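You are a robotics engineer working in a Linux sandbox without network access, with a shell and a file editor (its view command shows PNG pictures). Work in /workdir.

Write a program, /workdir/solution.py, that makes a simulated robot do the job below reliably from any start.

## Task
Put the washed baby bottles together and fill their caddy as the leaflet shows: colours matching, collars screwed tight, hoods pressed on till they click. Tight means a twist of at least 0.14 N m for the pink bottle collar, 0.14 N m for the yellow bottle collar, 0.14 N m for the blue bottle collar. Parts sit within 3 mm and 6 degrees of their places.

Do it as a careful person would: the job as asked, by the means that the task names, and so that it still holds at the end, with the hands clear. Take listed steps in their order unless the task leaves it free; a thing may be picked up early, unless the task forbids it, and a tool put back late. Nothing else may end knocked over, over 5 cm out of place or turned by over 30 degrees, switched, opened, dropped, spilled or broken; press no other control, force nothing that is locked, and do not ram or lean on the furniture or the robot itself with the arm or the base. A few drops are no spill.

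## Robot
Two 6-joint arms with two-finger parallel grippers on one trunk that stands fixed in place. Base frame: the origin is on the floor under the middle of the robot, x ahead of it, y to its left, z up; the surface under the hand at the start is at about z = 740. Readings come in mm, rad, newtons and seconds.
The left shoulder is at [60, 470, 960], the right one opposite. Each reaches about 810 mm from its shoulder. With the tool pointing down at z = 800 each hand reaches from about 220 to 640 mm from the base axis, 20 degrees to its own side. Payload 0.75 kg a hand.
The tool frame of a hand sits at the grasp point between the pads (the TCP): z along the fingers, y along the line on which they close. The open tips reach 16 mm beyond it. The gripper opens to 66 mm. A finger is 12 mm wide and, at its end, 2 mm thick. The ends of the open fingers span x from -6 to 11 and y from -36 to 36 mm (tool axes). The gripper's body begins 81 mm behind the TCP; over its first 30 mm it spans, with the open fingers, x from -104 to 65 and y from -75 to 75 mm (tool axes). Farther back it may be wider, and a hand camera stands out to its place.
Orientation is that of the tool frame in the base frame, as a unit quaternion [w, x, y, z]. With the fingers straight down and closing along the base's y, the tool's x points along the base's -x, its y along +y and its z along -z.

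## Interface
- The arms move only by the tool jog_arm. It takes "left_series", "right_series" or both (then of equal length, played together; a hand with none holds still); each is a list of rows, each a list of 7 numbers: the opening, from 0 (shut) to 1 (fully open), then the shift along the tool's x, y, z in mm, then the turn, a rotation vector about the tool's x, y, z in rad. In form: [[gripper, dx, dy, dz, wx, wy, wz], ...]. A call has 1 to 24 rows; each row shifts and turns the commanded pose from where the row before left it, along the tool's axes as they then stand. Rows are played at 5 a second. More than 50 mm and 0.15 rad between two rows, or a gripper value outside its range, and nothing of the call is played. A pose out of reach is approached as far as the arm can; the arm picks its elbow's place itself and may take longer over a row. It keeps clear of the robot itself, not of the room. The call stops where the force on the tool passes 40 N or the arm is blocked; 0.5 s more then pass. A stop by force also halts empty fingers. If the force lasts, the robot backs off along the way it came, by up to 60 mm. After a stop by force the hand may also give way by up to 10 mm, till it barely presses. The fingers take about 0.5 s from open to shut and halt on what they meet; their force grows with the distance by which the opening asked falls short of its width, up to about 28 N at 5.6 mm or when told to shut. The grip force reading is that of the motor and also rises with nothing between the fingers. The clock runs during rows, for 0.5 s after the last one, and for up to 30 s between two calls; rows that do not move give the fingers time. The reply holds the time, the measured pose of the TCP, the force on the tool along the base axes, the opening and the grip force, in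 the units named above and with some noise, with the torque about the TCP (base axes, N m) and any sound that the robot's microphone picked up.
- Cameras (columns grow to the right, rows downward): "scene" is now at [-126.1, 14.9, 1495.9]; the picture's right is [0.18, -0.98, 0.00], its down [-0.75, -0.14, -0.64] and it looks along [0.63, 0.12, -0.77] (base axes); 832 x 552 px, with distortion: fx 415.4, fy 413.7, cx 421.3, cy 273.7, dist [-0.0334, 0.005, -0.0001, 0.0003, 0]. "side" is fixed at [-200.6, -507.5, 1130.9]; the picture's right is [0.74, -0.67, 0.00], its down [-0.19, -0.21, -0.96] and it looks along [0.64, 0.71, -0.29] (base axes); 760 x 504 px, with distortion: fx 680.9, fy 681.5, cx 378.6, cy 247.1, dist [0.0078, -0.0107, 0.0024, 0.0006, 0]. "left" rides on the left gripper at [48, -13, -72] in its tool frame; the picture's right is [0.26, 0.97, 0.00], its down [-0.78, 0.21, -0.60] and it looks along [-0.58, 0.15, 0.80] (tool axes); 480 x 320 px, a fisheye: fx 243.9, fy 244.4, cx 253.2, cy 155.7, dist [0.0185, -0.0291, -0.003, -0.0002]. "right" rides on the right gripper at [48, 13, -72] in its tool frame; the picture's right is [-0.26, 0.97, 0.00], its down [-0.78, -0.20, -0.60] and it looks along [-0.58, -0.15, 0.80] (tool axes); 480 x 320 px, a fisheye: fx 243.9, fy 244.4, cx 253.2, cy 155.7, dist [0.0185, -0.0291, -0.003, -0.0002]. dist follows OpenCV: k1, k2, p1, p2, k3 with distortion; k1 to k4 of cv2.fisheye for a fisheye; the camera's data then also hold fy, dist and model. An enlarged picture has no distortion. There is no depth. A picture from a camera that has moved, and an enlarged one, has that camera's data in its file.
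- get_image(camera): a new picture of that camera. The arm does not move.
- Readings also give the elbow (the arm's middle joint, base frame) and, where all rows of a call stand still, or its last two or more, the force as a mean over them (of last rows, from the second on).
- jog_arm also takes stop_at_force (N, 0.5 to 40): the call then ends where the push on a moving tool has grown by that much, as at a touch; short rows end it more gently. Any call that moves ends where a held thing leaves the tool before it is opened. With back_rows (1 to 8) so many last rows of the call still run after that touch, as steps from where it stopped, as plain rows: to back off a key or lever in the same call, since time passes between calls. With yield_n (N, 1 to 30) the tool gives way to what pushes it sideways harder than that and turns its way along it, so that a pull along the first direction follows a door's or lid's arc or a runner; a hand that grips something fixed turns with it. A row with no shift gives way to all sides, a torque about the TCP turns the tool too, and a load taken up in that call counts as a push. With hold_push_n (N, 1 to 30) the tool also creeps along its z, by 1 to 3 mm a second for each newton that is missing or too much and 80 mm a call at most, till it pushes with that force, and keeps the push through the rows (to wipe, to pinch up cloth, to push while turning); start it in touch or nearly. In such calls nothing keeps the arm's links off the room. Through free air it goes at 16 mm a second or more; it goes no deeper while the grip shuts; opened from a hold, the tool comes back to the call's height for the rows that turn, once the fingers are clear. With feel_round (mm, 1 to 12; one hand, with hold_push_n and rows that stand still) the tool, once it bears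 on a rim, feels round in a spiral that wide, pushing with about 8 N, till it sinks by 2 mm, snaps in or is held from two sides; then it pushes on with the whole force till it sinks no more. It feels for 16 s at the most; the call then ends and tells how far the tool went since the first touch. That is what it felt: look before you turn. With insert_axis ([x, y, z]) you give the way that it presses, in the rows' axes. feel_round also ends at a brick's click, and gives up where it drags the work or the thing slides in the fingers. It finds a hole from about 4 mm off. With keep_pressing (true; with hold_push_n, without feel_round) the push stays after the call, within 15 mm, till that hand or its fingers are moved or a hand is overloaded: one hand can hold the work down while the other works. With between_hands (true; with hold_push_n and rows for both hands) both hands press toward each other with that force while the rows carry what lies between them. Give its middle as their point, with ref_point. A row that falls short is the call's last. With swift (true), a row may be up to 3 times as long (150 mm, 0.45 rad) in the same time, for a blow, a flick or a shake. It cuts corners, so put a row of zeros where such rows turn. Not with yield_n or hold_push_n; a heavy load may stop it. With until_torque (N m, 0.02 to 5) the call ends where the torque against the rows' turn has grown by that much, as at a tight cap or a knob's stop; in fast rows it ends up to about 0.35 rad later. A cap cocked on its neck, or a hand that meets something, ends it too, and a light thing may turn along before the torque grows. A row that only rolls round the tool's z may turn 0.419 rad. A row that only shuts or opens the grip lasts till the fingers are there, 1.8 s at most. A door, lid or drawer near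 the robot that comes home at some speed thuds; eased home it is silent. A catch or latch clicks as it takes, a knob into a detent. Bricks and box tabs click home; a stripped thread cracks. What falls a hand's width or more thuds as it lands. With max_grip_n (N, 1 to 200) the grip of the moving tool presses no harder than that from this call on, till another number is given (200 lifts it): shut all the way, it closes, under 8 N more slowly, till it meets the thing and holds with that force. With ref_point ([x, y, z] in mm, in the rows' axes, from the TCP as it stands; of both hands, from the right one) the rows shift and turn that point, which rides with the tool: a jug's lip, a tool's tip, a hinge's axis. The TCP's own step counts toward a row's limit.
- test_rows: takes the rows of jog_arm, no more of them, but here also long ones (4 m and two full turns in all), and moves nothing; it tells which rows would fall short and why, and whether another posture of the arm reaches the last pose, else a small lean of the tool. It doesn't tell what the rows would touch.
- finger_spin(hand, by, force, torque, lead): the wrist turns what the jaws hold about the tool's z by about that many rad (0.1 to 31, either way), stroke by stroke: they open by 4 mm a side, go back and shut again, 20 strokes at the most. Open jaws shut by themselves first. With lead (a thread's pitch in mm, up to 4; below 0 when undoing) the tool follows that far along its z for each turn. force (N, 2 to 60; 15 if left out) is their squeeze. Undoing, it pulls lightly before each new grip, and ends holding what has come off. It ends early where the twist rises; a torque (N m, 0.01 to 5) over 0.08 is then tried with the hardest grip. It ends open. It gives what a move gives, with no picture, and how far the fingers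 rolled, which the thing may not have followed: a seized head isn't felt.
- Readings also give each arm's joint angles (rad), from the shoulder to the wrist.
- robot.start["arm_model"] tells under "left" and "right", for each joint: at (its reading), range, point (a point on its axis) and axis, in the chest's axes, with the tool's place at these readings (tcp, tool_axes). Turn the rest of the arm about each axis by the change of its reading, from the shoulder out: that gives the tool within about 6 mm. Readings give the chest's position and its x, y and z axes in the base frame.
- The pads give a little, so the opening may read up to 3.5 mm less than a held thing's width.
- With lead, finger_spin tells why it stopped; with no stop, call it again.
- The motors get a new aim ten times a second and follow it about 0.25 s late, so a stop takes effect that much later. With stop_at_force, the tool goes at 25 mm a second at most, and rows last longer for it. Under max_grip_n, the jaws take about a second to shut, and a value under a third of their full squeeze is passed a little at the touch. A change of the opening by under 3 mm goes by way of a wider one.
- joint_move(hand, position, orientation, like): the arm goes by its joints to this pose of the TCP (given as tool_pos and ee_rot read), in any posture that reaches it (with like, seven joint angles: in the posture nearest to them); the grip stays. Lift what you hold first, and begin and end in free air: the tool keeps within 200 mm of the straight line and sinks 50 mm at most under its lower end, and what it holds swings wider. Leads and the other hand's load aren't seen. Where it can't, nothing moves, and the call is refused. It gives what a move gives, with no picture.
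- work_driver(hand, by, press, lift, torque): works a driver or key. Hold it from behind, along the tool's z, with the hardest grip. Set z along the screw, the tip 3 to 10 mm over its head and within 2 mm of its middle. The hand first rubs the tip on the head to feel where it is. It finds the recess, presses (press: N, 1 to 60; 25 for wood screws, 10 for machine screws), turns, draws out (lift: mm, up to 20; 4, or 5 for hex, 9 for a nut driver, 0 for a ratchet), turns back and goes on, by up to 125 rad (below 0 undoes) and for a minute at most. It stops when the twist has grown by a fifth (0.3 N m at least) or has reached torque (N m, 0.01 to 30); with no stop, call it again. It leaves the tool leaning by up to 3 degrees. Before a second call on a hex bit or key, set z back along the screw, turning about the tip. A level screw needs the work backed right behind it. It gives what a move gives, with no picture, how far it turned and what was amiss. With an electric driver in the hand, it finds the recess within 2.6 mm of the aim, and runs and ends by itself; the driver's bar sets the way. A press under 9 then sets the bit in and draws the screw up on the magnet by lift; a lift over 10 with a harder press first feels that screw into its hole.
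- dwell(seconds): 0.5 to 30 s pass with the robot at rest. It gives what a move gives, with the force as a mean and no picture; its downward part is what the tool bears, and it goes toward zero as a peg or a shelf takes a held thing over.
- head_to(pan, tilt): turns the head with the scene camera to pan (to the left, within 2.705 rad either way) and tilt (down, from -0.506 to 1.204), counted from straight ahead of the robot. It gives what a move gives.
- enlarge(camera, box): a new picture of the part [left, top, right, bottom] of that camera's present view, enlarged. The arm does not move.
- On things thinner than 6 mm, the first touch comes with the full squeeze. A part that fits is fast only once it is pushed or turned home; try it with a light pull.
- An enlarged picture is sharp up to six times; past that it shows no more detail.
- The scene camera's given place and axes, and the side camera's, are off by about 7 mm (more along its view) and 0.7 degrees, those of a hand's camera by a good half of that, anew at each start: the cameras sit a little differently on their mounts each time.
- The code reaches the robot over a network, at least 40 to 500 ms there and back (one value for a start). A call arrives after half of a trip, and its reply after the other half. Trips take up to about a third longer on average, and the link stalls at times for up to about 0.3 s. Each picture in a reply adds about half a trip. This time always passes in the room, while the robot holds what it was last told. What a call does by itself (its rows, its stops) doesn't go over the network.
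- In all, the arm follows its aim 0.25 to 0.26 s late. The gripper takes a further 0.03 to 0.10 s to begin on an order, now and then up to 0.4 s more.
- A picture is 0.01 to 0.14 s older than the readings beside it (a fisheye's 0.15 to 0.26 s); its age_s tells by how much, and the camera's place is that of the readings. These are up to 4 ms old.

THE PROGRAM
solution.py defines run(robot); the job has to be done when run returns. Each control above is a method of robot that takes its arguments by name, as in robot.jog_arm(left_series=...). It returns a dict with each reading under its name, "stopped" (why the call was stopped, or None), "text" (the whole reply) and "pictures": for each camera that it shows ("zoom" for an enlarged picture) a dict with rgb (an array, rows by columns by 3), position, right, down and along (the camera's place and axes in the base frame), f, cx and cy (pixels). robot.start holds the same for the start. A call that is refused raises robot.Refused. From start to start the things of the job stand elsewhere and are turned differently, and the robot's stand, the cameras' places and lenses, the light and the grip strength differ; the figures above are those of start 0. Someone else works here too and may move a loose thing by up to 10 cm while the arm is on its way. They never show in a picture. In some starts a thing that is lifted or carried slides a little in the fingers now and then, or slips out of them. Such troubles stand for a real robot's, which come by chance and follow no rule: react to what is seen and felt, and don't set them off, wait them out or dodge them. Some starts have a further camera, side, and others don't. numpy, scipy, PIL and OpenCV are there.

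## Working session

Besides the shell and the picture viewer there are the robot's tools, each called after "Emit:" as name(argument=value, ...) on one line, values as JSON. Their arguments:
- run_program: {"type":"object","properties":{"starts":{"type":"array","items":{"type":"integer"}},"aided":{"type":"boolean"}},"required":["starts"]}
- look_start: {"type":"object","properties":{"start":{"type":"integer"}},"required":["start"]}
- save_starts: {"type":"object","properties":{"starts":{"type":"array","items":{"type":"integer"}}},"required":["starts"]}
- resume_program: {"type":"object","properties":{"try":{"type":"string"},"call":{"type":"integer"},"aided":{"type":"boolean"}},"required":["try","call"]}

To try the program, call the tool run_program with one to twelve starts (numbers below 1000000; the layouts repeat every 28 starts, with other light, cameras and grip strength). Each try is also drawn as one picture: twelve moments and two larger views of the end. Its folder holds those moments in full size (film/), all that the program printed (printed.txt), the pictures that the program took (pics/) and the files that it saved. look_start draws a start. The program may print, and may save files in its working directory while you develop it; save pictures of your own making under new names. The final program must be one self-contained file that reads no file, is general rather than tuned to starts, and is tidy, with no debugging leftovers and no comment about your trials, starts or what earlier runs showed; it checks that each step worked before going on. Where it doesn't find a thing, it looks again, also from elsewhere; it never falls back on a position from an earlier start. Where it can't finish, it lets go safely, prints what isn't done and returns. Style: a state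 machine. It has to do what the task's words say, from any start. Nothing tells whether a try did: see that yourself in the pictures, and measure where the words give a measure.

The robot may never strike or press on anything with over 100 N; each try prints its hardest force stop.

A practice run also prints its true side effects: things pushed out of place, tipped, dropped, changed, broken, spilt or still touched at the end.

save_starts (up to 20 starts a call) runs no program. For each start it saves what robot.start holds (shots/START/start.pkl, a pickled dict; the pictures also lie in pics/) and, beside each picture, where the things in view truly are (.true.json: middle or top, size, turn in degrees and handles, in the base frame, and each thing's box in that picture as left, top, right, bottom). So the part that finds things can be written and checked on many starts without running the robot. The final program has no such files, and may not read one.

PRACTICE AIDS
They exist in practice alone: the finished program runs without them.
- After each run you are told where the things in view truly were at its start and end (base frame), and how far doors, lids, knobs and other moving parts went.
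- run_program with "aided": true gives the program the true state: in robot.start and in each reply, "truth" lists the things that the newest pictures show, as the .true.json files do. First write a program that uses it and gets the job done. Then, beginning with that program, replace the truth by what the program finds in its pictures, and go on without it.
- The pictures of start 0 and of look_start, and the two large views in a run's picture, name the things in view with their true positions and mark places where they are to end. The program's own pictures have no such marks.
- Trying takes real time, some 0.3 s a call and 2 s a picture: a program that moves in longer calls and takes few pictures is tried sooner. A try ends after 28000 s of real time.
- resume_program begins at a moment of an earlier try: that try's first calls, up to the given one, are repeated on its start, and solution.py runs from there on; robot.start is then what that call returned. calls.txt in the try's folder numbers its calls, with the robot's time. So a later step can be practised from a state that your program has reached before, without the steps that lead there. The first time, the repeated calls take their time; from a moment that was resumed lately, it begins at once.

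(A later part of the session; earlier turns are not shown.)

```bash
cd /workdir && cat src/g_job.py
```

```text
from f_moves import *


# ------------------------------------------------------------------- the job

class State(Enum):
    PREPARE = auto()
    CHOOSE = auto()
    FIND = auto()
    PICK = auto()
    CARRY = auto()
    FERRY = auto()
    HAND_ACROSS = auto()
    TURN_OVER = auto()
    HAND_BACK = auto()
    PLACE = auto()
    SCREW = auto()
    TIGHTEN = auto()
    PRESS = auto()
    RELEASE = auto()
    CHECK = auto()
    RECOVER = auto()
    INSPECT = auto()
    END = auto()


LEAFLET = ('bottle', 'teat', 'collar', 'hood', 'brush')
# The states that make a part fast once it is on its bottle.
FASTENING = {'collar': State.SCREW, 'hood': State.PRESS}
# Heights of a part's foot over its base, for a first look and for lining up.
APPROACH = {'bottle': (72, 39), 'teat': (147, 110), 'collar': (160, 113), 'hood': (162, 122), 'brush': (75, 38)}
# Shifts along the camera's line of sight for one try after the other at the narrow tube.
BRUSH_TRIES = (0.0, -2.5, 2.5, -4.5, 4.5)
# Hand poses (x, y, z, yaw, lean, roll) for a first look over the table, and for a search.
FIRST_LOOKS = {'right': ((380, -120, 930, 40, 0, 0), (450, -100, 900, 40, 25, 0), (350, -40, 900, 50, 0, -70)),
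               'left': ((420, 230, 930, 0, 0, 0), (480, 160, 900, -20, 10, 70), (380, 80, 900, -50, 20, 0))}
SEARCH_LOOKS = {'left': ((300, 180, 990, -20, 0, 0), (490, 200, 990, -10, 0, 0), (480, 400, 990, 0, 0, 0)),
                'right': ((280, -80, 990, 30, 0, 0), (450, -100, 990, 25, 0, 0), (450, -330, 990, 0, 0, 0))}
WORK_MIDDLE = np.array([480, 130, TABLE])
MEETING_POINT = np.array([330.0, 60, 935])
TIGHT = 0.14
WRIST_RANGE = 2.7
MOST_FAILURES, MOST_SEARCHES, MOST_TROUBLES = 10, 3, 60


class Job:
    """The state machine. Each state is a method that gives the next one; trouble leads to RECOVER."""

    def __init__(self, robot):
        self.link = Link(robot)
        self.world = World(self.link)
        self.mover = Mover(self.world)
        self.left, self.right = self.link.arms['left'], self.link.arms['right']
        self.parts = [part for kind in LEAFLET for part in self.world.all(kind)]
        self.part, self.in_the_way, self.prepared = self.parts[0], [], False
        self.troubles = self.troubles_in_grip = 0
        self.state = State.PREPARE

    def run(self):
        while self.state is not State.END and self.troubles < MOST_TROUBLES:
            try:
                note('==', self.state.name, self.part)
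                self.state = getattr(self, self.state.name.lower())()
            except Trouble as trouble:
                print(f'{self.state.name}: {trouble}')
                self.troubles += 1
                self.troubles_in_grip += 1
                self.part.failures += 1
                self.state = State.RECOVER
        undone = [str(part) for part in self.parts if not part.done]
        print('Not done: ' + ', '.join(undone) if undone else 'All is done.')

    # -- what goes where

    def kinds_on(self, base):
        return [part.kind for part in self.world.at('caddy') if part.frame.parent is base.frame]

    def base_of(self, part):
        """What a part goes into or onto; None as long as that is not ready for it."""
        kind = {'bottle': 'cup', 'brush': 'tube'}.get(part.kind, 'bottle')
        below = {'collar': ['teat'], 'hood': ['teat', 'collar']}.get(part.kind, [])
        bases = self.world.all(kind, None if part.kind == 'teat' else part.paint)
        if part.place == 'caddy':
            return next(base for base in bases if base.frame is part.frame.parent)
        return next((base for base in bases if base.place == 'caddy' and sorted(self.kinds_on(base)) == sorted(below)),
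                    None)

    @property
    def base(self):
        return self.base_of(self.part)

    def is_due(self, part):
        return not part.done and part.failures < MOST_FAILURES and part.missed < MOST_SEARCHES and self.base_of(part)

    def finished_bottles(self):
        """Stand-ins for the bottles as they will be in the end."""
        return [Body(SHAPES['finished'], None, Frame(cup.pose)) for cup in self.world.all('cup')]

    def gets_hemmed_in(self, part):
        """Whether the bottles in the caddy will be in the way of taking a part."""
        now, then = self.mover.plan_pick(part), self.mover.plan_pick(part, self.finished_bottles())
        return now is not None and (then is None or then[0] < min(now[0] - 4, 0))

    def expect(self, spread):
        """Take the part to be on its base, at the level that it should have by now."""
        self.part.put('caddy', self.base.pose @ Pose(None, Z * self.part.level), spread, self.base.frame)

    def look_round(self, looks):
        """Go through hand poses, and give the picture from each."""
        for side, poses in looks.items():
            arm = self.link.arms[side]
            self.mover.park(*(other for other in self.link.arms.values() if other is not arm))
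            for pose in poses:
                self.mover.travel(arm, Pose(pointing(*np.radians(pose[3:])), pose[:3]))
                if not self.world.casts[side]:
                    self.world.calibrate_camera(arm)
                view = self.world.view(side)
                self.world.observe(view)
                yield view

    # -- finding the parts and the next step

    def prepare(self):
        """Find the parts, learn the errors of the arms and cameras, and see what has to be moved first."""
        self.mover.park(self.right, self.left)
        self.world.turn_head(WORK_MIDDLE)
        self.world.search(self.world.survey())
        for _ in self.look_round(FIRST_LOOKS):
            pass
        self.in_the_way = [part for part in self.parts if part.kind not in ON_PLATES and part.place == 'table'
                           and self.gets_hemmed_in(part)]
        note('in the way', *self.in_the_way)
        self.prepared = True
        return State.CHOOSE

    def choose(self):
        """Take the leaflet's next step, and go on from wherever its part is."""
        self.world.survey()
        if self.part.place == 'hand':
            return State.CARRY
        if self.part.place == 'caddy' and self.is_due(self.part):
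            return State.CHECK
        if any(not part.missed for part in self.world.at('lost')):
            return State.FIND
        due = [part for part in self.in_the_way if part.failures < 3 and part.place == 'table']
        due = due or [part for part in self.parts if self.is_due(part)]
        if not due:
            return State.FIND if any(p.missed < MOST_SEARCHES for p in self.world.at('lost')) else State.INSPECT
        self.part = min(due, key=lambda p: (LEAFLET.index(p.kind), p.missed, int(p.failures), p.pose.p[0]))
        return {'lost': State.FIND, 'table': State.PICK, 'caddy': State.CHECK}[self.part.place]

    def find(self):
        """Search for what is lost: with the head, then with the hands' cameras from above."""
        self.mover.park(self.right, self.left)
        self.world.search(self.world.survey((450, 170, -110, -390)))
        views = self.look_round(SEARCH_LOOKS)
        while self.world.at('lost') and (view := next(views, None)):
            self.world.search([view])
        for part in self.world.at('lost'):
            print(f'The {part} is not to be seen.')
            part.missed, part.fallen = part.missed + 1, True
        return State.CHOOSE

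    # -- getting a part upright into the left hand

    def pick(self):
        plan = self.mover.plan_pick(self.part)
        if plan is None:
            raise Trouble(f'no hand can get at the {self.part}')
        _, arm, *way = plan
        note('plan', arm.side, round(plan[0], 1), np.degrees(way[:2]).round(), way[2])
        self.mover.park(self.right if arm is self.left else self.left)
        self.troubles_in_grip, self.link.heard = 0, ''
        self.part.ways_tried.append(plan[1:])
        self.mover.pick(arm, self.part, way)
        return State.CARRY

    def carry(self):
        """See from the way in which the part is held what is to be done with it."""
        part, arm = self.part, self.part.holder
        upright = part.pose.z[2] > 0
        if part in self.in_the_way or not self.is_due(part) or self.troubles_in_grip >= len(BRUSH_TRIES):
            return State.FERRY
        if abs(arm.pose.z[2]) < 0.2:
            return State.HAND_BACK if upright else State.TURN_OVER
        if ferries_needed(arm, part.kind, part.frame.local, 8):
            return State.FERRY
        return State.PLACE if abs(lean_of(part.frame.local)) < np.pi / 2 else State.HAND_ACROSS

    def ferry(self):
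        """Set the part down on a free spot, from where the left hand can take it well."""
        part, arm = self.part, self.part.holder
        self.world.search(self.world.survey())
        plan = self.mover.plan_ferry(arm, self.finished_bottles()) or self.mover.plan_ferry(arm, ())
        if plan is None:
            raise Trouble(f'there is no free spot for the {part}')
        note('spot', round(plan[0], 1), plan[1], np.degrees(plan[2:]).round())
        self.mover.park(self.right if arm is self.left else self.left)
        self.mover.set_down(arm, *plan[1:])
        part.failures += 0.5
        self.in_the_way = [other for other in self.in_the_way if other is not part]
        return State.CHOOSE

    def hand_across(self):
        """The right hand takes from the side what the left one holds upside down."""
        part, mover = self.part, self.mover
        middle, tool = Z * MIDDLES[part.kind], Pose(pointing(0))
        mover.travel(self.left, tool.shifted(MEETING_POINT - (tool @ part.frame.local)(middle)))
        mover.sight(self.left, part)
        mover.take(self.right, part, start=90, grasp=lambda: Pose(
            swing(Z, -part.pose.z) @ pointing(np.pi / 2, np.pi / 2, np.pi), part.pose(middle)))
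        mover.let_go(self.left)
        self.left.line(self.left.pose.shifted(Z * 75))
        return State.CARRY

    def turn_over(self):
        arm = self.right
        arm.line(arm.pose.advanced(-60))
        q = arm.goal.copy()
        q[5] -= np.pi * np.sign(q[5])
        self.mover.travel(arm, arm.pose_at(q), q)
        arm.line(arm.pose.advanced(60))
        self.mover.sight(arm, self.part)
        return State.CARRY

    def hand_back(self):
        self.mover.take(self.left, self.part, lambda: grasp_of(self.part, 0.0), start=70)
        self.mover.let_go(self.right)
        self.right.line(self.right.pose.advanced(-90))
        self.mover.park(self.right)
        self.mover.sight(self.left, self.part)
        return State.CARRY

    # -- putting it in its place

    def place(self):
        """Lower the held part into its cup, or onto its bottle."""
        part, base, arm, mover = self.part, self.base, self.left, self.mover
        high, low = APPROACH[part.kind]
        yaw, lean = heading(base.pose.p, 'left') + (1.6 if part.kind == 'collar' else 0), 0.0
        shift = np.zeros(3)

        def over(height, facing=None):
            return holding_at(part, base.pose(Z * height) + shift, yaw if facing is None else facing, lean)

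        def room_of(facing):
            poses = [over(height, facing) for height in (0, low, high)]
            return mover.room(arm, [*poses, poses[0].advanced(-60)], hand_points(opening_for(part)), [base])

        if part.kind == 'brush':
            lean = lean_of(part.frame.local)
            plan = best_of(yaws_at(arm, base.pose.p), room_of)
            if plan is None:
                return State.FERRY
            yaw = plan[1]
            shift = turn(Z * yaw) @ X * BRUSH_TRIES[self.troubles_in_grip]
        mover.park(self.right)
        mover.travel(arm, arm.drawn_in(over(high)))
        mover.sight(arm, part)
        mover.line_up(arm, lambda: over(low), Z * 15, part)
        for height in sorted({max(low - 17, part.start_level - 1), part.start_level - 1}, reverse=True):
            arm.line(over(height), 16)
            reached = base.pose.inv()(part.pose.p)[2]
            note('height', height, round(reached, 1))
            if reached > (20 if part.kind == 'brush' and height < 0 else height + 8):
                arm.line(over(low + 12), 40)
                raise Trouble(f'the {part} does not go onto the {base}')
        self.world.shake_caddy()
        part.level, arm.held = part.start_level, None
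        self.expect(spreads(0.5, 0.5))
        return FASTENING.get(part.kind, State.RELEASE)

    def over_bottle(self, tips, roll):
        """Joint readings for the left fingertips at a height along the bottle, with the wrist rolled as given."""
        tool = Pose(pointing(heading(self.base.pose.p, 'left')), self.base.pose(Z * (tips + FINGERTIP)))
        q = self.left.joints_for(tool)
        if q is None:
            raise Trouble(f'the left hand cannot get over the {self.base}')
        return np.r_[q[:5], roll]

    def drift(self):
        """A sideways step that brings the left hand back over the bottle while it presses."""
        return np.clip(0.7 * (self.base.pose.p - self.left.pose.p), -3, 3) * [1, 1, 0]

    def ease_off(self):
        """End a push: aim the left hand where it is, over the middle of the bottle."""
        arm = self.left
        if not arm.aim_known:
            arm.swing_to(self.over_bottle(self.base.pose.inv()(arm.pose.p)[2] - FINGERTIP, arm.q[5]))
            self.world.shake_caddy()

    def has_firm_hold(self):
        """Whether the left hand grips the part on its bottle, in line with it."""
        return self.left.grip == 0 and angle_between(self.left.pose.z, -Z) < 0.07

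    def regrip(self, tips, roll, least, most):
        """Take hold of the part on its bottle anew: the fingertips so far up on it, at a width within these bounds."""
        part, arm = self.part, self.left
        if arm.grip == 0:
            self.ease_off()
            arm.set_grip(max(58, arm.width + 12), rows=3)
        else:
            arm.grip, q = 1.0, self.over_bottle(part.level + 65, roll)
            above = arm.drawn_in(arm.pose_at(q))
            self.mover.travel(arm, above, arm.joints_for(above, q))
            self.mover.sight(arm, part)
        steps = int(abs(roll - arm.q[5]) / 0.135) + 8
        arm.follow([self.over_bottle(part.level + tips + 14, r) for r in np.linspace(arm.q[5], roll, steps)])
        self.expect(spreads((0.4, 0.4, 2), 2))
        for _ in range(3):
            self.mover.glance(arm, part)
            arm.arrive(arm.pose_at(self.over_bottle(part.frame.local.p[2] + tips, roll)), -Z)
            arm.set_grip(0, rows=4, max_grip_n=200)
            note('regrip', round(part.level, 1), part.frame.local.p.round(1), 'width', arm.width, (arm.pose.p - self.base.pose(Z * (part.level + tips + FINGERTIP))).round(1))
            if least < arm.width < most:
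                return
            tips += 2.5 if arm.width > least else -2.5
            arm.set_grip(58, rows=3)
            arm.line(arm.pose_at(self.over_bottle(part.level + tips + 14, roll)), 60)
        raise Trouble(f'the left hand gets no good hold on the {part}')

    def screw(self):
        """Run the collar down, stroke by stroke."""
        part, arm = self.part, self.left
        while (to_go := 2 * np.pi * (part.level - SEATS['collar']) / THREAD_PITCH - 0.6) > 0.3:
            if not self.has_firm_hold() or arm.q[5] > WRIST_RANGE - 0.5:
                self.regrip(LEDGE + 2, -WRIST_RANGE, RING_WIDTH - 4.5, GRIPS['collar'].width + 3)
            roll = min(WRIST_RANGE - arm.q[5], to_go)
            arm.push(5, int(roll / 0.25) + 2, roll, self.drift(), until_torque=0.3)
            note('turned', round(to_go, 2), round(-arm.moment @ arm.reading.z, 2), (arm.pose.p - self.base.pose.p).round(1))
            part.level -= roll * THREAD_PITCH / (2 * np.pi)
        part.level = SEATS['collar']
        return State.TIGHTEN

    def tighten(self):
        """Bear on the collar's ledge, so that the bottle stays put, and twist till the torque is well over the mark."""
        part, arm, push = self.part, self.left, 23
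        for _ in range(6):
            if not self.has_firm_hold() or arm.q[5] > WRIST_RANGE - 1.2 or abs(arm.width - RING_WIDTH + 1) > 3:
                self.regrip(LEDGE + 2, -WRIST_RANGE, RING_WIDTH - 4, RING_WIDTH + 2)
            arm.push(push, 5, 0.0, self.drift())
            note('turned bear', (arm.pose.p - self.base.pose.p).round(1))
            roll = min(WRIST_RANGE - arm.q[5], 2.3)
            stopped = arm.push(push, 23, roll, self.drift(), until_torque=1.5 * TIGHT)['stopped']
            note('turned twist', arm.q[5].round(2), round(-arm.moment @ arm.reading.z, 2), (arm.pose.p - self.base.pose.p).round(1), stopped)
            if 'torque' in (stopped or ''):
                part.fast = True
                return State.RELEASE
            if -arm.moment @ arm.reading.z > TIGHT:
                push = min(push + 3, 29)
        raise Trouble(f'the {part} does not get tight')

    def press(self):
        """Press the hood on till it clicks."""
        part, arm, grip = self.part, self.left, GRIPS['hood']
        for push in (6, 10, 15):
            if 'snap' not in self.link.heard:
                if not self.has_firm_hold():
                    self.regrip(grip.tips, 0.0, grip.width - 6, grip.width + 3)
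                arm.push(push, 8, 0.0, self.drift())
        if 'snap' not in self.link.heard:
            raise Trouble(f'the {part} does not click')
        part.fast = True
        return State.RELEASE

    def release(self):
        part, arm = self.part, self.left
        if part.fast:
            self.ease_off()
            self.expect(spreads((0.4, 0.4, 3), 2))
        if arm.grip == 0:
            arm.set_grip(opening_for(part), rows=4)
            arm.line(arm.drawn_in(arm.pose_at(arm.goal).advanced(-62)), 70)
        return State.CHECK

    # -- checking

    def sits_well(self, view, part):
        """Whether a picture that has been observed shows a part at its place."""
        if part.match < 0.6:
            self.world.refit(view, part)
        seat = part.frame.local
        note('sits', seat.p.round(1), np.degrees(angle_between(seat.z, Z)).round(1), round(part.agreement, 2))
        loose = part.kind in FASTENING and not part.fast
        return (part.agreement > 0.4 and norm(seat.p[:2]) < 3 and angle_between(seat.z, Z) < np.radians(6)
                and seat.p[2] < part.level + (8 if loose else 3))

    def hand_view(self):
        """An observed picture from the left hand."""
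        view = self.world.view('left')
        self.world.observe(view)
        return view

    def caddy_view(self):
        """An observed picture of the caddy from the head, with the hands out of the way."""
        self.mover.park(self.right, self.left)
        middle = self.world.caddy.pose(Y * np.mean(list(CADDY_PLACES.values())))
        view = self.world.close_up(middle - [40, 150, 0], middle + [40, 150, 155])
        self.world.watch(view)
        return view

    def check(self):
        """See that the part sits at its place: with the hand's camera if it is near, else or in doubt with the head."""
        part = self.part
        near = norm(self.left.pose.p - part.middle) < 140
        for by_hand in (True, False) if near else (False,):
            view = self.hand_view() if by_hand else self.caddy_view()
            if self.sits_well(view, part):
                part.done = part.fast or part.kind not in FASTENING
                return State.CHOOSE if part.done else FASTENING[part.kind]
        if part.fast or self.world.caddy_astray():
            part.failures += 3
            raise Trouble(f'the {part} is not seen to sit well')
        if part.agreement < 0.4:
            part.lose(fallen=True)
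            raise Trouble(f'the {part} is not at its place')
        print(f'The {part} sits askew.')
        part.failures += 2
        return State.PICK

    def recover(self):
        """Find out what the hands still hold, free them, and look what has changed."""
        for arm in sorted(self.link.arms.values(), key=lambda arm: arm.held is not None):
            if not arm.aim_known:
                arm.swing_to(arm.q)
            if arm.held and arm.held.holder is arm:
                arm.set_grip(0, rows=4)
                if arm.width < EMPTY_WIDTH:
                    self.note_fall(arm.held)
            if arm.held and arm.held.holder is not arm:
                arm.held = None
            self.mover.back_off(arm)
        return State.CHOOSE if self.prepared else State.PREPARE

    def note_fall(self, part):
        """A part has left the hand: right over its base it may have landed in its place."""
        print(f'The {part} has slipped out of the hand.')
        base = self.base_of(part)
        if base and part.pose.z[2] > 0.9 and norm((part.pose.p - base.pose.p)[:2]) < 25:
            part.level = part.start_level
            self.expect(spreads((0.5, 0.5, 2), 1))
        else:
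            part.lose(fallen=True)

    def inspect(self):
        """With the hands clear, see that all that shows is still at its place."""
        view = self.caddy_view()
        for part in self.world.all('hood') + self.world.all('brush'):
            if part.done and not self.sits_well(view, part):
                part.done, self.part = False, part
                raise Trouble(f'the {part} is no longer at its place')
        return State.END


def run(robot):
    Job(robot).run()
```

```bash
cd /workdir && cat src/e_world.py src/c_parts.py
```

```text
from d_arm import *


# ------------------------------------------------------------ finding things

LIKE_PAINTS = (('pink',), ('blue',), ('yellow', 'orange'), ('green',))
ON_PLATES = ('bottle', 'brush', 'cup', 'tube')


def resting(kind, degrees, azimuth=0.0, level=TABLE):
    """The pose of a part at rest on a level, at an angle from upright."""
    tilt, (r, z) = np.radians(degrees), SHAPES[kind].profile.T
    return Pose(turn(Z * azimuth) @ turn(Y * tilt), Z * (level + (r * np.sin(tilt) - z * np.cos(tilt)).max()))


def resting_poses(kind, fallen):
    """Groups of poses in which a part may be found: as it is laid out and, if it may have fallen, all others."""
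    groups = [[resting(kind, 180 if kind == 'bottle' else 0, 0, TABLE + PLATE)]] if kind in ON_PLATES else []
    for degrees in RESTING_TILTS[kind] if fallen else () if groups else (0,):
        azimuths = np.radians(range(0, 360 if degrees % 180 else 1, 15))
        groups.append([resting(kind, degrees, azimuth) for azimuth in azimuths])
    return groups


def covered(view, body, grow=1.15):
    """The pixels that a body covers, as a mask."""
    mask = np.zeros(view.rgb.shape[:2], np.uint8)
    phi = np.linspace(0, 2 * np.pi, 16, endpoint=False)
    rings = [body.pose(np.column_stack([grow * r * np.cos(phi), grow * r * np.sin(phi), z + 0 * phi]))
             for r, z in body.shape.profile]
    for pair in zip(rings, rings[1:]):
        pixels = np.clip(view.project(np.vstack(pair)), -5000, 5000)
        cv2.fillConvexPoly(mask, cv2.convexHull(np.round(pixels).astype(np.int32)), 1)
    return mask


def merit_of(body):
    return body.match * body.support ** 0.25


def trial_fit(view, body, spread, scenery, reach=10):
    """Fit a body by itself, with the camera held fixed."""
    frame = body.frame
    frame.belief = Belief()
    frame.slots = frame.belief.add(spread)
    fit(frame.belief, [view], [body], (reach, max(reach // 2, 4), 3, 2), scenery)
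    return body


def resting_fits(view, pixel, kind, paint, fallen, scenery):
    """Bodies of a kind that rest where a pixel points and that fit the picture."""
    shape, fits = SHAPES[kind], []
    for poses in resting_poses(kind, fallen):
        guesses = []
        for pose in poses:
            middle = pose(Z * MIDDLES[kind])
            spot = view.on_level(pixel, middle[2])[0]
            body, scale = Body(shape, paint, Frame(pose.shifted(spot - middle))), view.scale_at(spot)
            hiding = list(scenery)
            if kind == 'brush' and len(poses) == 1:
                hiding.append(Body(SHAPES['socket'], 'white', Frame(Pose(), body.frame)))
            reach = max(1.2 * shape.radius, 18) if len(poses) == 1 else 0.7 * shape.bound
            shift, merit = best_shift(view, [body], int(np.clip(reach * scale, 5, 150)), hiding)
            body.frame.rest = pose.shifted(view.on_level(pixel + shift, middle[2])[0] - middle)
            guesses.append((merit, body, scale, hiding))
        for merit, body, scale, hiding in sorted(guesses, key=lambda guess: -guess[0])[:5]:
            if merit > 0.2:
                trial_fit(view, body, spreads((8, 8, 0.3), (0, 0, 10)), hiding, int(np.clip(4 * scale, 4, 10)))
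                if fallen and 0.3 < body.match < 0.8:
                    leaning = trial_fit(view, Body(shape, paint, Frame(body.pose)), spreads((6, 6, 4), 10), hiding)
                    body = leaning if leaning.match > body.match + 0.15 else body
                if body.match > 0.45 and body.support * 3 / scale > 2 * shape.radius and within_reach(body.middle):
                    fits.append(body)
    return fits


def within_reach(spot):
    return 200 < spot[0] < 715 and min(norm((spot - shoulder)[:2]) for shoulder in SHOULDER.values()) < 780


def detect(view, wanted, known):
    """Bodies like the wanted parts in a picture, besides the known ones: a list of (kind, body)."""
    found = []
    for paints in LIKE_PAINTS:
        looks = sorted({(part.kind, part.paint, part.fallen) for part in wanted if part.paint in paints})
        if not looks:
            continue
        mask = (np.max([view.share(paint) for paint in paints], axis=0) > 0.5).astype(np.uint8)
        mask = cv2.morphologyEx(mask, cv2.MORPH_CLOSE, np.ones((3, 3), np.uint8))
        for body in known:
            mask &= 1 - covered(view, body)
        attempts = 0
        while attempts < 4 + 4 * len(looks):
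            depth = cv2.distanceTransform(mask, cv2.DIST_L2, 3)
            v, u = np.unravel_index(depth.argmax(), depth.shape)
            pixel = np.array([u, v], float)
            spot = view.on_level(pixel, TABLE + 25)[0]
            scale = view.scale_at(spot)
            if depth[v, u] < max(2.5 * scale, 1.5):
                break
            cv2.circle(mask, (int(u), int(v)), int(depth[v, u] + 6 * scale) + 1, 0, -1)
            if within_reach(spot):
                attempts += 1
                trials = [(look[0], body) for look in looks for body in resting_fits(view, pixel, *look, known)]
                if trials:
                    found.append(max(trials, key=lambda trial: merit_of(trial[1])))
                    mask &= 1 - covered(view, found[-1][1])
    return found


# ------------------------------------------------------------ what is known

IN_HAND = spreads((1.5, 0.5, 1.5), (1, 3, 1))


class Part(Body):
    """A part of the set. Its place is 'lost', 'table', 'hand' or 'caddy'.

    surveyed: the head has seen it at this place. fallen: it may lie in any way.
    level: how high it should sit on its base by now. fast: it is tight, or has clicked.
    failures, missed: how often work on it went wrong, and how often it was searched for in vain.
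    ways_tried: how the hands have tried to take it from this place.
    """

    def __init__(self, kind, paint, belief):
        super().__init__(SHAPES[kind], paint, Frame(Pose(), None, belief, belief.add(np.zeros(6))))
        self.kind, self.place = kind, 'lost'
        self.points = shape_points(self.shape)
        self.surveyed = self.fallen = self.fast = self.done = False
        self.level = self.start_level = THREAD_START if kind == 'collar' else SEATS.get(kind)
        self.failures, self.missed, self.ways_tried = 0, 0, []

    def __str__(self):
        return self.kind if self.kind in ('teat', 'brush') else f'{self.paint} {self.kind}'

    @property
    def holder(self):
        return self.frame.parent if self.place == 'hand' else None

    @property
    def astray(self):
        """Whether the last picture should have shown the part, and did not."""
        return self.visible - self.blind > 25 and self.agreement < 0.3

    def put(self, place, pose, spread, parent=None):
        """From now on the part is about at this pose, and rides with the parent frame."""
        self.place, self.frame.parent = place, parent
        self.surveyed, self.missed, self.ways_tried = False, 0, []
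        self.frame.rest = pose if parent is None else parent.pose.inv() @ pose
        self.frame.belief.fade(self.frame.slots, 0.0, spread)

    def lose(self, fallen=False):
        self.put('lost', self.pose, np.zeros(6))
        self.fallen |= fallen

    def loosen(self, shift, tilt=0.0):
        self.frame.belief.loosen(self.frame.slots, spreads(shift, tilt))


class World:
    """The parts, and the looking that keeps their places and the arms' errors up to date."""

    def __init__(self, link):
        self.link, self.belief = link, link.belief
        names = [(kind, colour) for kind in ('cup', 'bottle', 'collar', 'hood') for colour in COLOURS]
        names += [('teat', 'orange')] * len(COLOURS) + [('tube', 'green'), ('brush', 'green')]
        self.parts = [Part(kind, paint, self.belief) for kind, paint in names]
        self.fixtures, self.plates = [], []
        self.caddy = Frame(Pose(), None, self.belief, self.belief.add(np.zeros(6)))
        self.head = self.belief.add(spreads((5, 5, 9), 0.6))
        self.casts = {camera: [] for camera in ('scene', *link.arms)}
        self.overview = None

    def all(self, kind, paint=None):
        return [p for p in self.parts if p.kind == kind and paint in (None, p.paint)]

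    def part(self, kind, paint=None):
        return self.all(kind, paint)[0]

    def at(self, place):
        return [p for p in self.parts if p.place == place]

    @property
    def located(self):
        return [p for p in self.parts if p.place != 'lost']

    def clearance(self, points, ignore=(), extra=()):
        """The least distance of points from what stands on the table, as far as 40 mm."""
        low, high = points.min(0), points.max(0)
        gaps = [40.0]
        for body in (*self.located, *self.fixtures, *self.plates, *extra):
            if body not in ignore and not isinstance(body.frame.parent, Arm):
                middle = body.middle
                if norm(middle - np.clip(middle, low, high)) < body.shape.bound + 40:
                    gaps.append(body.distance(points).min())
        return min(gaps)

    # -- pictures

    def view(self, camera, box=None):
        picture = self.link.picture(camera, box)
        cast = table_gains(picture['rgb'])
        if cast is not None:
            self.casts[camera].append(cast)
        gains = np.median(self.casts[camera], axis=0) if self.casts[camera] else 1.0
        arm = self.link.arms.get(camera)
        frame = arm.camera if arm else Frame(Pose(), Frame(given_pose(picture)), self.belief, self.head)
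        view = View(picture, frame, gains)
        for other in self.link.arms.values():
            view.blockers += other.fingers() + ([] if other is arm else other.bulk())
        return view

    def turn_head(self, toward):
        way = toward - given_pose(self.link.robot.start['pictures']['scene']).p
        self.link.call('head_to', pan=float(np.arctan2(way[1], way[0])), tilt=float(np.arctan2(-way[2], norm(way[:2]))))
        self.belief.fade(self.head, 0.97, spreads((5, 5, 9), 0.6))
        self.overview = self.view('scene')

    def close_up(self, low, high):
        """An enlarged scene picture of a box in the room."""
        pixels = self.overview.project(box_points(low, high, 1000))
        middle, half = (pixels.min(0) + pixels.max(0)) / 2, np.ptp(pixels, axis=0) / 2
        size = self.overview.size
        half = size * np.clip((half / size).max(), 1 / 12, 1 / 2)
        middle = np.clip(middle, half, size - half)
        return self.view('scene', [*(middle - half), *(middle + half)])

    # -- keeping track

    def calibrate_camera(self, arm):
        """Find how a hand camera sits on its mount from the open fingers."""
        view = self.view(arm.side)
        view.blockers = []
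        fit(self.belief, [view], arm.fingers()[:2], (25, 18, 12, 8, 5, 3, 2, 2))

    def observe(self, view):
        """Correct the belief by a picture, unless most of what it should show is not there."""
        for part in self.located:
            part.loosen((0.05, 0.05, 0))
            part.visible = part.support = part.blind = 0
        bodies = [p for p in self.located if view.shows(view.project(p.middle), -40)[0]]
        scenery = [*self.fixtures, *self.located]
        prior = align(self.belief, view, bodies, scenery)
        fit(self.belief, [view], bodies, scenery=scenery, prior=prior)
        if sum(p.astray for p in bodies) > sum(p.match > 0.5 for p in bodies):
            self.belief.restore(prior)

    def watch(self, view):
        """Observe a picture from the head, and follow the caddy if it has been moved."""
        self.observe(view)
        if self.caddy_match() < 0.5:
            self.find_caddy()
            self.observe(view)

    def refit(self, view, part):
        """Try other ways in which a part may sit where it is. Take one that fits clearly better, and tell so."""
        others = [body for body in (*self.located, *self.fixtures) if body is not part]
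        local, parent = part.frame.local, part.frame.parent
        if part.place == 'table':
            pixel = view.project(part.pose(Z * MIDDLES[part.kind]))[0]
            trials = resting_fits(view, pixel, part.kind, part.paint, part.fallen, others)
            spread = spreads(3, 3) if part.fallen else spreads((3, 3, 0.3), 0)
        else:
            if part.place == 'hand':
                down, spread = parent.pose.R.T @ -Z * [1, 0, 1], IN_HAND
                poses = [local.shifted(slide * down) for slide in (-12, -6, 0, 4, 8, 12, 17, 23, 29, 35)]
                poses += [local.turned(turn(Y * np.radians(tip)), Z * 8).shifted(slide * down)
                          for slide in (0, 8) for tip in (12, -12, 28, -28)]
            else:
                spread = spreads((1.5, 1.5, 2), 4)
                poses = [Pose(None, Z * (part.level + rise)) for rise in (0, 6, 14, 28)]
                poses += [Pose(turn(0.3 * axis), Z * (part.level + rise))
                          for axis in (X, Y, -X, -Y) for rise in (5, 14)]
            trials = [trial_fit(view, Body(part.shape, part.paint, Frame(pose, Frame(parent.pose))), 2 * spread, others)
                      for pose in poses]
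        best = max(trials, key=merit_of, default=None)
        note('refit', part, round(part.match, 2), best and round(best.match, 2))
        if best is None or best.match < max(part.match + (0.05 if part.fallen else 0.15), 0.4):
            return False
        part.put(part.place, best.pose, spread, parent)
        self.observe(view)
        return True

    def survey(self, bands=(450, 170, -110)):
        """Look over the table with the head; what is no longer where it was counts as lost. Gives the pictures."""
        views = [self.close_up((250, y - 170, TABLE), (700, y + 170, TABLE + 60)) for y in bands]
        for view in views:
            self.watch(view)
            for part in self.at('table'):
                part.surveyed |= part.match > 0.5
                if part.surveyed and part.astray:
                    note('astray', part, part.visible, part.blind, part.support)
                    part.lose()
            for teat in self.all('teat'):
                if teat.done and self.has_come_off(view, teat):
                    print('A teat has come off its bottle.')
                    teat.done = False
                    teat.lose(fallen=True)
        return views

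    def has_come_off(self, view, teat):
        """Whether the place of a teat, which lies loose till its collar is on, is in plain view and is empty."""
        if teat.visible < 25 or self.at('hand') or self.caddy_match() < 0.5:
            return False
        return (view.share(teat.paint) + view.share('black'))[covered(view, teat, 1.0) > 0].mean() < 0.15

    def search(self, views):
        """Find lost parts in pictures."""
        for _ in range(2):
            found = [f for view in views for f in detect(view, self.at('lost'), [*self.located, *self.fixtures])]
            for kind, body in sorted(found, key=lambda f: -merit_of(f[1])):
                free = all(norm((p.middle - body.middle)[:2]) > 0.8 * (p.shape.radius + body.shape.radius)
                           for p in self.located if p.place != 'hand')
                for part in [p for p in self.at('lost') if free and (p.kind, p.paint) == (kind, body.paint)][:1]:
                    part.put('table', body.pose, spreads((30, 30, 3 if part.fallen else 0.3), (0, 0, 10)))
                    note('found', part, part.middle.round(), part.pose.z.round(2), round(body.match, 2))
                    if kind in ('brush', 'bottle') and not part.fallen:
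                        self.add_fixture(part)
            self.join_cups()
            if not found:
                return
            fit(self.belief, views, self.located, (3, 2, 2), self.fixtures)

    # -- the drying board and the caddy

    def add_fixture(self, part):
        """Note the peg or the socket that a part stands on."""
        foot = part.pose.inv() @ Pose(None, [*part.pose.p[:2], TABLE + PLATE])
        shape = SHAPES['socket' if part.kind == 'brush' else 'peg']
        self.fixtures.append(Body(shape, 'white', Frame(foot, part.frame)))

    def leave_fixtures(self, part):
        for fixture in self.fixtures:
            if fixture.frame.parent is part.frame:
                fixture.frame = Frame(fixture.pose)

    def join_cups(self):
        """Once two cups are found, tie all of them to the caddy's frame."""
        cups = self.all('cup') + self.all('tube')
        seen = [cup for cup in cups if cup.place == 'table']
        if len(seen) >= 2:
            way, middle = np.polyfit([CADDY_PLACES[cup.paint] for cup in seen], [cup.pose.p for cup in seen], 1)
            self.caddy.rest = Pose(swing(Y, way * [1, 1, 0]), middle)
            self.belief.fade(self.caddy.slots, 0.0, spreads((30, 30, 0.3), (0, 0, 3)))
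            for cup in cups:
                pose = self.caddy.pose @ Pose(None, Y * CADDY_PLACES[cup.paint])
                cup.put('caddy', pose, spreads((0.3, 0.6, 0.1), 0), self.caddy)
            self.plates = [Body(SHAPES['plate'], None, Frame(Pose(None, [0, y, -PLATE]), self.caddy))
                           for y in np.linspace(-130, 90, 6)]

    def shake_caddy(self):
        """Allow for a small shift of the caddy after it was touched."""
        self.belief.loosen(self.caddy.slots, spreads((1, 1, 0), (0, 0, 0.3)))

    def caddy_astray(self):
        """Whether the last picture should have shown the caddy, and showed none of it."""
        parts = self.at('caddy')
        return sum(p.astray for p in parts) >= 2 and not any(p.support > 15 and p.match > 0.6 for p in parts)

    def caddy_match(self):
        """How well the caddy, with what stands in it, agreed with the last picture; 1 if little of it showed."""
        parts = self.at('caddy')
        shown = sum(p.visible - p.blind for p in parts)
        return sum(p.support for p in parts) / shown if shown > 60 else 1.0

    def find_caddy(self):
        """Look for the caddy round its last place, and take a new place if it fits clearly better."""
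        was, trials = self.caddy.pose, []
        view = self.close_up(was.p - [170, 270, 0], was.p + [170, 270, 130])
        self.observe(view)
        match, rest, saved = self.caddy_match(), self.caddy.rest, self.belief.save()
        self.belief.fade(self.caddy.slots, 0.0, spreads((5, 5, 0.3), (0, 0, 5)))
        for yaw in np.radians(range(-40, 41, 5)):
            self.caddy.rest = was.turned(turn(Z * yaw), was.p)
            shift, merit = best_shift(view, self.at('caddy'), int(125 * view.scale_at(was.p)))
            trials.append((merit, Pose(self.caddy.rest.R, view.on_level(view.project(was.p) + shift, was.p[2])[0])))
        self.caddy.rest = max(trials, key=lambda trial: trial[0])[1]
        self.observe(view)
        note('caddy', was.p.round(), self.caddy.pose.p.round(), round(match, 2), round(self.caddy_match(), 2))
        if self.caddy_match() < match + 0.15:
            self.caddy.rest = rest
            self.belief.restore(saved)
from b_vision import *


# ------------------------------------------------------------- the bottle set

TABLE = 740.0
PLATE = 8.0
COLOURS = ('pink', 'yellow', 'blue')

SHAPES = {
    'bottle': Shape([(0, 0), (23.2, 0), (26, 4.2), (26.1, 10.3), (26.1, 76.6), (19, 89), (19, 105), (15, 105),
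                     (15, 89), (0, 89)], white=(0, 1, 2, 4, 5, 6, 7, 8), unseen=(7, 8)),
    'teat': Shape([(0, 0), (13.5, 0), (13.5, 3.3), (18.5, 3.3), (18.5, 5.7), (13.5, 5.9), (13.5, 16.2), (10.2, 22.6),
                   (5, 26.4), (5.4, 34.5), (3.6, 39), (0, 39)], unseen=(0, 1)),
    'collar': Shape([(20, 13.5), (20, 0), (23.6, 0), (23.6, 15), (18.8, 15), (18.8, 20.2), (17.6, 21.5), (14.4, 21.5),
                     (14.4, 13.5), (20, 13.5)], unseen=(0,)),
    'hood': Shape([(0, 0), (22.4, 0), (21.4, 33.8), (16, 42), (0, 42)]),
    'brush': Shape([(0, 0), (5.5, 0), (6.55, 2), (6.95, 61), (3.5, 70), (1.3, 70), (1.3, 83), (6.5, 84), (3, 114),
                    (0, 114)], white=(5, 6, 7, 8), unseen=(4, 5, 6, 7, 8)),
    'cup': Shape([(30, 0), (31.9, 0), (31.9, 31), (30.5, 32), (27.1, 27), (27, 0), (30, 0)]),
    'tube': Shape([(10, 0), (11.5, 0), (11.5, 30), (9.8, 31), (7.8, 28), (7.8, 0), (10, 0)]),
    'peg': Shape([(0, 0), (8, 0), (8, 44), (0, 44)]),
    'plate': Shape([(0, 0), (46, 0), (46, PLATE), (0, PLATE)]),
    'finished': Shape([(0, 0), (26, 0), (26, 152), (0, 152)]),
    'socket': Shape([(10, 0), (11, 0), (11, 25), (8.5, 25), (8.5, 0), (10, 0)]),
}
# The height of the middle of a part's paint, and the angles from upright at which it can rest, the best first.
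MIDDLES = {'bottle': 45.0, 'teat': 12.0, 'collar': 10.0, 'hood': 21.0, 'brush': 45.0, 'cup': 16.0, 'tube': 15.0}
RESTING_TILTS = {'bottle': (0, 90, 180), 'teat': (0, 114.5), 'collar': (0, 90, 180), 'hood': (0, 91.7, 180),
                 'brush': (90,), 'cup': (), 'tube': ()}
# Places along the caddy, counted from its middle cup toward the pink one.
CADDY_PLACES = {'pink': 85.0, 'yellow': 0.0, 'blue': -85.0, 'green': -145.0}
# How high above the foot of its bottle, or the floor of its cup, the foot of each part ends.
SEATS = {'bottle': 0.0, 'teat': 102.0, 'collar': 94.7, 'hood': 109.7, 'brush': 0.0}
THREAD_START, THREAD_PITCH = 100.8, 3.0
LEDGE, RING_WIDTH = 15.0, 37.6


def finger_shapes(sign):
    """The tapered blade and the knuckle of one finger, in tool axes with the jaws shut."""
    mirror = [1, sign, 1]
    blade = [(7.7, 0, 17.1), (-2.1, 0, 17.1), (7.7, 2.2, 17.1), (-2.1, 2.2, 17.1),
             (22.5, 6.7, -55), (-27.3, 6.7, -55), (22.5, 31.9, -55), (-27.3, 31.9, -55)]
    knuckle = [(x, y, z) for x in (-27, 30) for y in (5, 38) for z in (-30, -75)]
    return (Wedge(np.array(blade) * mirror, [(0, 1, 1), (1, 5, 0.5), (2, 6, 0.45)]),
            Wedge(np.array(knuckle) * mirror))


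FINGERS = {sign: finger_shapes(sign) for sign in (-1, 1)}


def box_points(low, high, step=9.0):
    """Points on the faces of a box."""
    grid = np.stack(np.meshgrid(*[np.linspace(a, b, int((b - a) / step) + 2) for a, b in zip(low, high)]), -1)
    grid = grid.reshape(-1, 3)
    return grid[((grid == low) | (grid == high)).any(1)]


def finger_points(sign):
    """Points on a finger, which tapers from the palm to its tip."""
    tip, root = box_points((-4, 0, 17), (9, 2.5, 17), 99), box_points((-35, 8, -81), (30, 42, -81), 99)
    corners = np.vstack([tip + s * (root - tip) for s in np.linspace(0, 1, 15)])
    return np.unique(np.vstack([corners * [share, sign, 1] for share in (1, 0.5, 0)]), axis=0)


FINGER_POINTS = {sign: finger_points(sign) for sign in (-1, 1)}
PALM_BOXES = (((-35, -75, -111), (35, 75, -81)), ((-104, -25, -170), (-35, 25, -81)),
              ((35, -28, -111), (66, 28, -64)), ((-40, -40, -230), (45, 40, -111)))
PALM_POINTS = np.vstack([box_points(low, high, 13) for low, high in PALM_BOXES])
PALM_SHAPES = [Wedge(box_points(low, high, 999)) for low, high in PALM_BOXES]
LINK_SHAPE = Wedge(box_points((-40, -40, -30), (40, 40, 330), 999))


def hand_points(width):
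    """Points on the outside of a gripper, in tool axes."""
    return np.vstack([PALM_POINTS] + [FINGER_POINTS[sign] + [0, sign * width / 2, 0] for sign in (-1, 1)])


def shape_points(shape):
    """Points on the outside of a part."""
    phi = np.linspace(0, 2 * np.pi, 14, endpoint=False)
    return np.vstack([np.column_stack([shape.radius * np.cos(phi), shape.radius * np.sin(phi), z + 0 * phi])
                      for z in np.linspace(0, shape.height, int(shape.height / 12) + 2)])
```

```bash
cd /workdir && cat dev/harness.py dev/stub.py dev/stub_brush.py dev/stub_resume.py; cat dev/ed.py; ls runs | tail -20; ls runs/035_start215 runs/034_start215; cat runs/034_start215/printed.txt
```

```text
import sys; sys.path[:0]=['/workdir/dev']
from util import *
import g_job, traceback
from g_job import *
def save_job(job,name):
    link,world=job.link,job.world
    c,o,r=link.__dict__.pop('call',None),world.__dict__.pop('observe',None),link.robot; link.robot=None
    os.makedirs('ck',exist_ok=True); pickle.dump(job,open(f'ck/{link.count}.pkl','wb')); link.robot=r; link.call=c; world.observe=o
    print('CHECKPOINT',link.count,name)
def things(r):
    T=r.get('truth') or []; return T['things'] if isinstance(T,dict) else T
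def watch(job):
    """Log the true pose of the present part beside the believed one, and the joint lags."""
    link,world=job.link,job.world; call=link.call; observe=world.observe; last=[[]]; lags=open('lags.txt','w')
    def c(name,**a):
        r=call(name,**a)
        if name in('get_image','enlarge'): last[0]=things(r)
        if name=='jog_arm' and 'hold_push_n' not in a:
            arm=link.arms['left' if 'left_series' in a else 'right']; qa=solve_joints(arm.aim,arm.side,arm.q)
            if qa is not None: lags.write(json.dumps([link.count,arm.side,len(a[arm.side+'_series']),*[list(np.round(v,5)) for v in(qa,arm.q,arm.goal)]])+'\n'); lags.flush()
        return r
    def o(view,*a,**k):
        r=observe(view,*a,**k); p=job.part
        if p is not None:
            C=[t for t in last[0] if t['name']==true_name(p)]
            if C:
                t=min(C,key=lambda t:norm(t['centre']-p.middle)); e=p.middle-t['centre']
                others=[q.middle-u['centre'] for q in world.located if q is not p and q.kind!='teat' and q.visible>20 for u in last[0] if u['name']==true_name(q)]
                rel=e-np.median(others,axis=0) if others else e*np.nan
                print(f"  truth {p.place} {t['centre']} tilt {t['tilt']} vs {np.degrees(angle_between(p.pose.z,Z)):.0f} err {e.round(1)} rel {rel.round(1)} m{p.match:.2f}",(p.frame.local.p.round(1),p.frame.local.z.round(2)) if p.place=='hand' else '',('yaws',[u['yaw'] for u in last[0] if p.paint in u['name'] and 'hood' not in u['name']]) if p.kind=='collar' and p.place=='caddy' else '')
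        return r
    link.call=c; world.observe=o
def go(robot,resume=None,stop=None,patch=None):
    sys.stdout=Tee()
    if resume: job=pickle.load(open(resume,'rb')); job.link.robot=robot
    else: job=g_job.Job(robot)
    trace(job.link); spy(job.world)
    watch(job)
    def note(*w):
        print('    ',*w)
        if w[0]=='==':
            if getattr(job.link,'count',0): save_job(job,w[1])
            if w[1]=='RECOVER':
                Image.fromarray(job.link.picture('scene',[200,100,650,400])['rgb']).save(f'ov/{job.link.count:04d}_trouble.jpg')
            if stop and stop(job): raise SystemExit
    for m in list(sys.modules.values()):
        if getattr(m,'__file__',None) and '/workdir/src' in m.__file__: m.note=note
    if patch: patch(job)
    try: job.run()
    except SystemExit: pass
    except Exception: print(traceback.format_exc())
def load(run,call):
    """A checkpoint, and the last picture of a hand camera taken at that pose."""
    import glob
    job=pickle.load(open(f'/workdir/runs/{run}/ck/{call}.pkl','rb')); return job
def picture_of(run,name):
    f=f'/workdir/runs/{run}/pics/{name}'; d=json.load(open(f+'.json')); d['rgb']=np.array(Image.open(f+'.png').convert('RGB')); return d
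def hand_view(job,run,side):
    import glob
    arm=job.link.arms[side]; eye=(arm.reading@arm.camera.rest).p
    fs=[f for f in glob.glob(f'/workdir/runs/{run}/pics/*_{side}.json') if 'true' not in f]
    f=min(fs,key=lambda f:norm(json.load(open(f))['position']-eye)); d=picture_of(run,os.path.basename(f)[:-5])
    v=View(d,arm.camera,np.median(job.world.casts[side],axis=0)); v.blockers=arm.fingers(); return v
def later_views(job,run,side,count):
    """The next pictures of a hand camera after a checkpoint; the arm is set to each in turn."""
    import glob
    arm=job.link.arms[side]; eye=(arm.reading@arm.camera.rest).p
    fs=sorted(glob.glob(f'/workdir/runs/{run}/pics/*_{side}.json'),key=lambda f:int(os.path.basename(f).split('_')[0]))
    k=int(np.argmin([norm(json.load(open(f))['position']-eye) for f in fs]))
    for f in fs[k+1:k+1+count]:
        d=picture_of(run,os.path.basename(f)[:-5]); reading=given_pose(d)@arm.camera.rest.inv()
        arm.q=solve_joints(reading,side,arm.q); arm.refine(reading); arm.forget_play(0.5)
        v=View(d,arm.camera,np.median(job.world.casts[side],axis=0)); v.blockers=arm.fingers(); yield v
import sys; sys.path[:0]=['/workdir/dev']
from harness import go
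def run(robot): go(robot)
"""Practice only: goes on from call 683 of 034_start218 with the belief of a like run."""
import sys; sys.path[:0]=['/workdir/dev']
from harness import *
def run(robot):
    def patch(job):
        call=job.link.call
        def c(name,**a):
            r=call(name,**a)
            if name in('jog_arm','joint_move'): print('      q',job.left.q.round(2),'goal',np.round(job.left.goal,2))
            return r
        job.link.call=c
        for arm in job.link.arms.values(): arm.read(robot.start); arm.lose_aim()
        print('q at start',job.left.q.round(2))
        job.left.swing_to(job.left.q); job.mover.glance(job.left,job.part); job.mover.glance(job.left,job.part)
    go(robot,resume='/workdir/runs/035_start218/ck/672.pkl',patch=patch)
import sys; sys.path[:0]=['/workdir/dev']
from harness import *
def run(robot): go(robot,resume='/workdir/runs/030_start117/ck/334.pkl')
def edit(f,*pairs):
    f='/workdir/'+f; s=open(f).read()
    for a,b in pairs:
        assert s.count(a)==1,(a,s.count(a)); s=s.replace(a,b)
    open(f,'w').write(s)
033_start208
033_start209
033_start210
033_start211
034_start212
034_start213
034_start214
034_start215
034_start216
034_start217
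034_start218
034_start219
034_start220
034_start221
034_start222
034_start223
035_start215
035_start218
036_start218
037_start218
runs/034_start215:
calls.txt
film
film.png
pics
printed.txt
solution.py

runs/035_start215:
calls.txt
ck
film
film.png
lags.txt
log.txt
ov
pics
printed.txt
solution.py
PICK: the pink collar is not where it was
PICK: no hand can get at the pink collar
PICK: no hand can get at the pink collar
PICK: no hand can get at the pink collar
PICK: no hand can get at the pink collar
PICK: no hand can get at the pink collar
PICK: no hand can get at the pink collar
PICK: no hand can get at the pink collar
PICK: no hand can get at the pink collar
PICK: no hand can get at the pink collar
Not done: pink collar, pink hood
```

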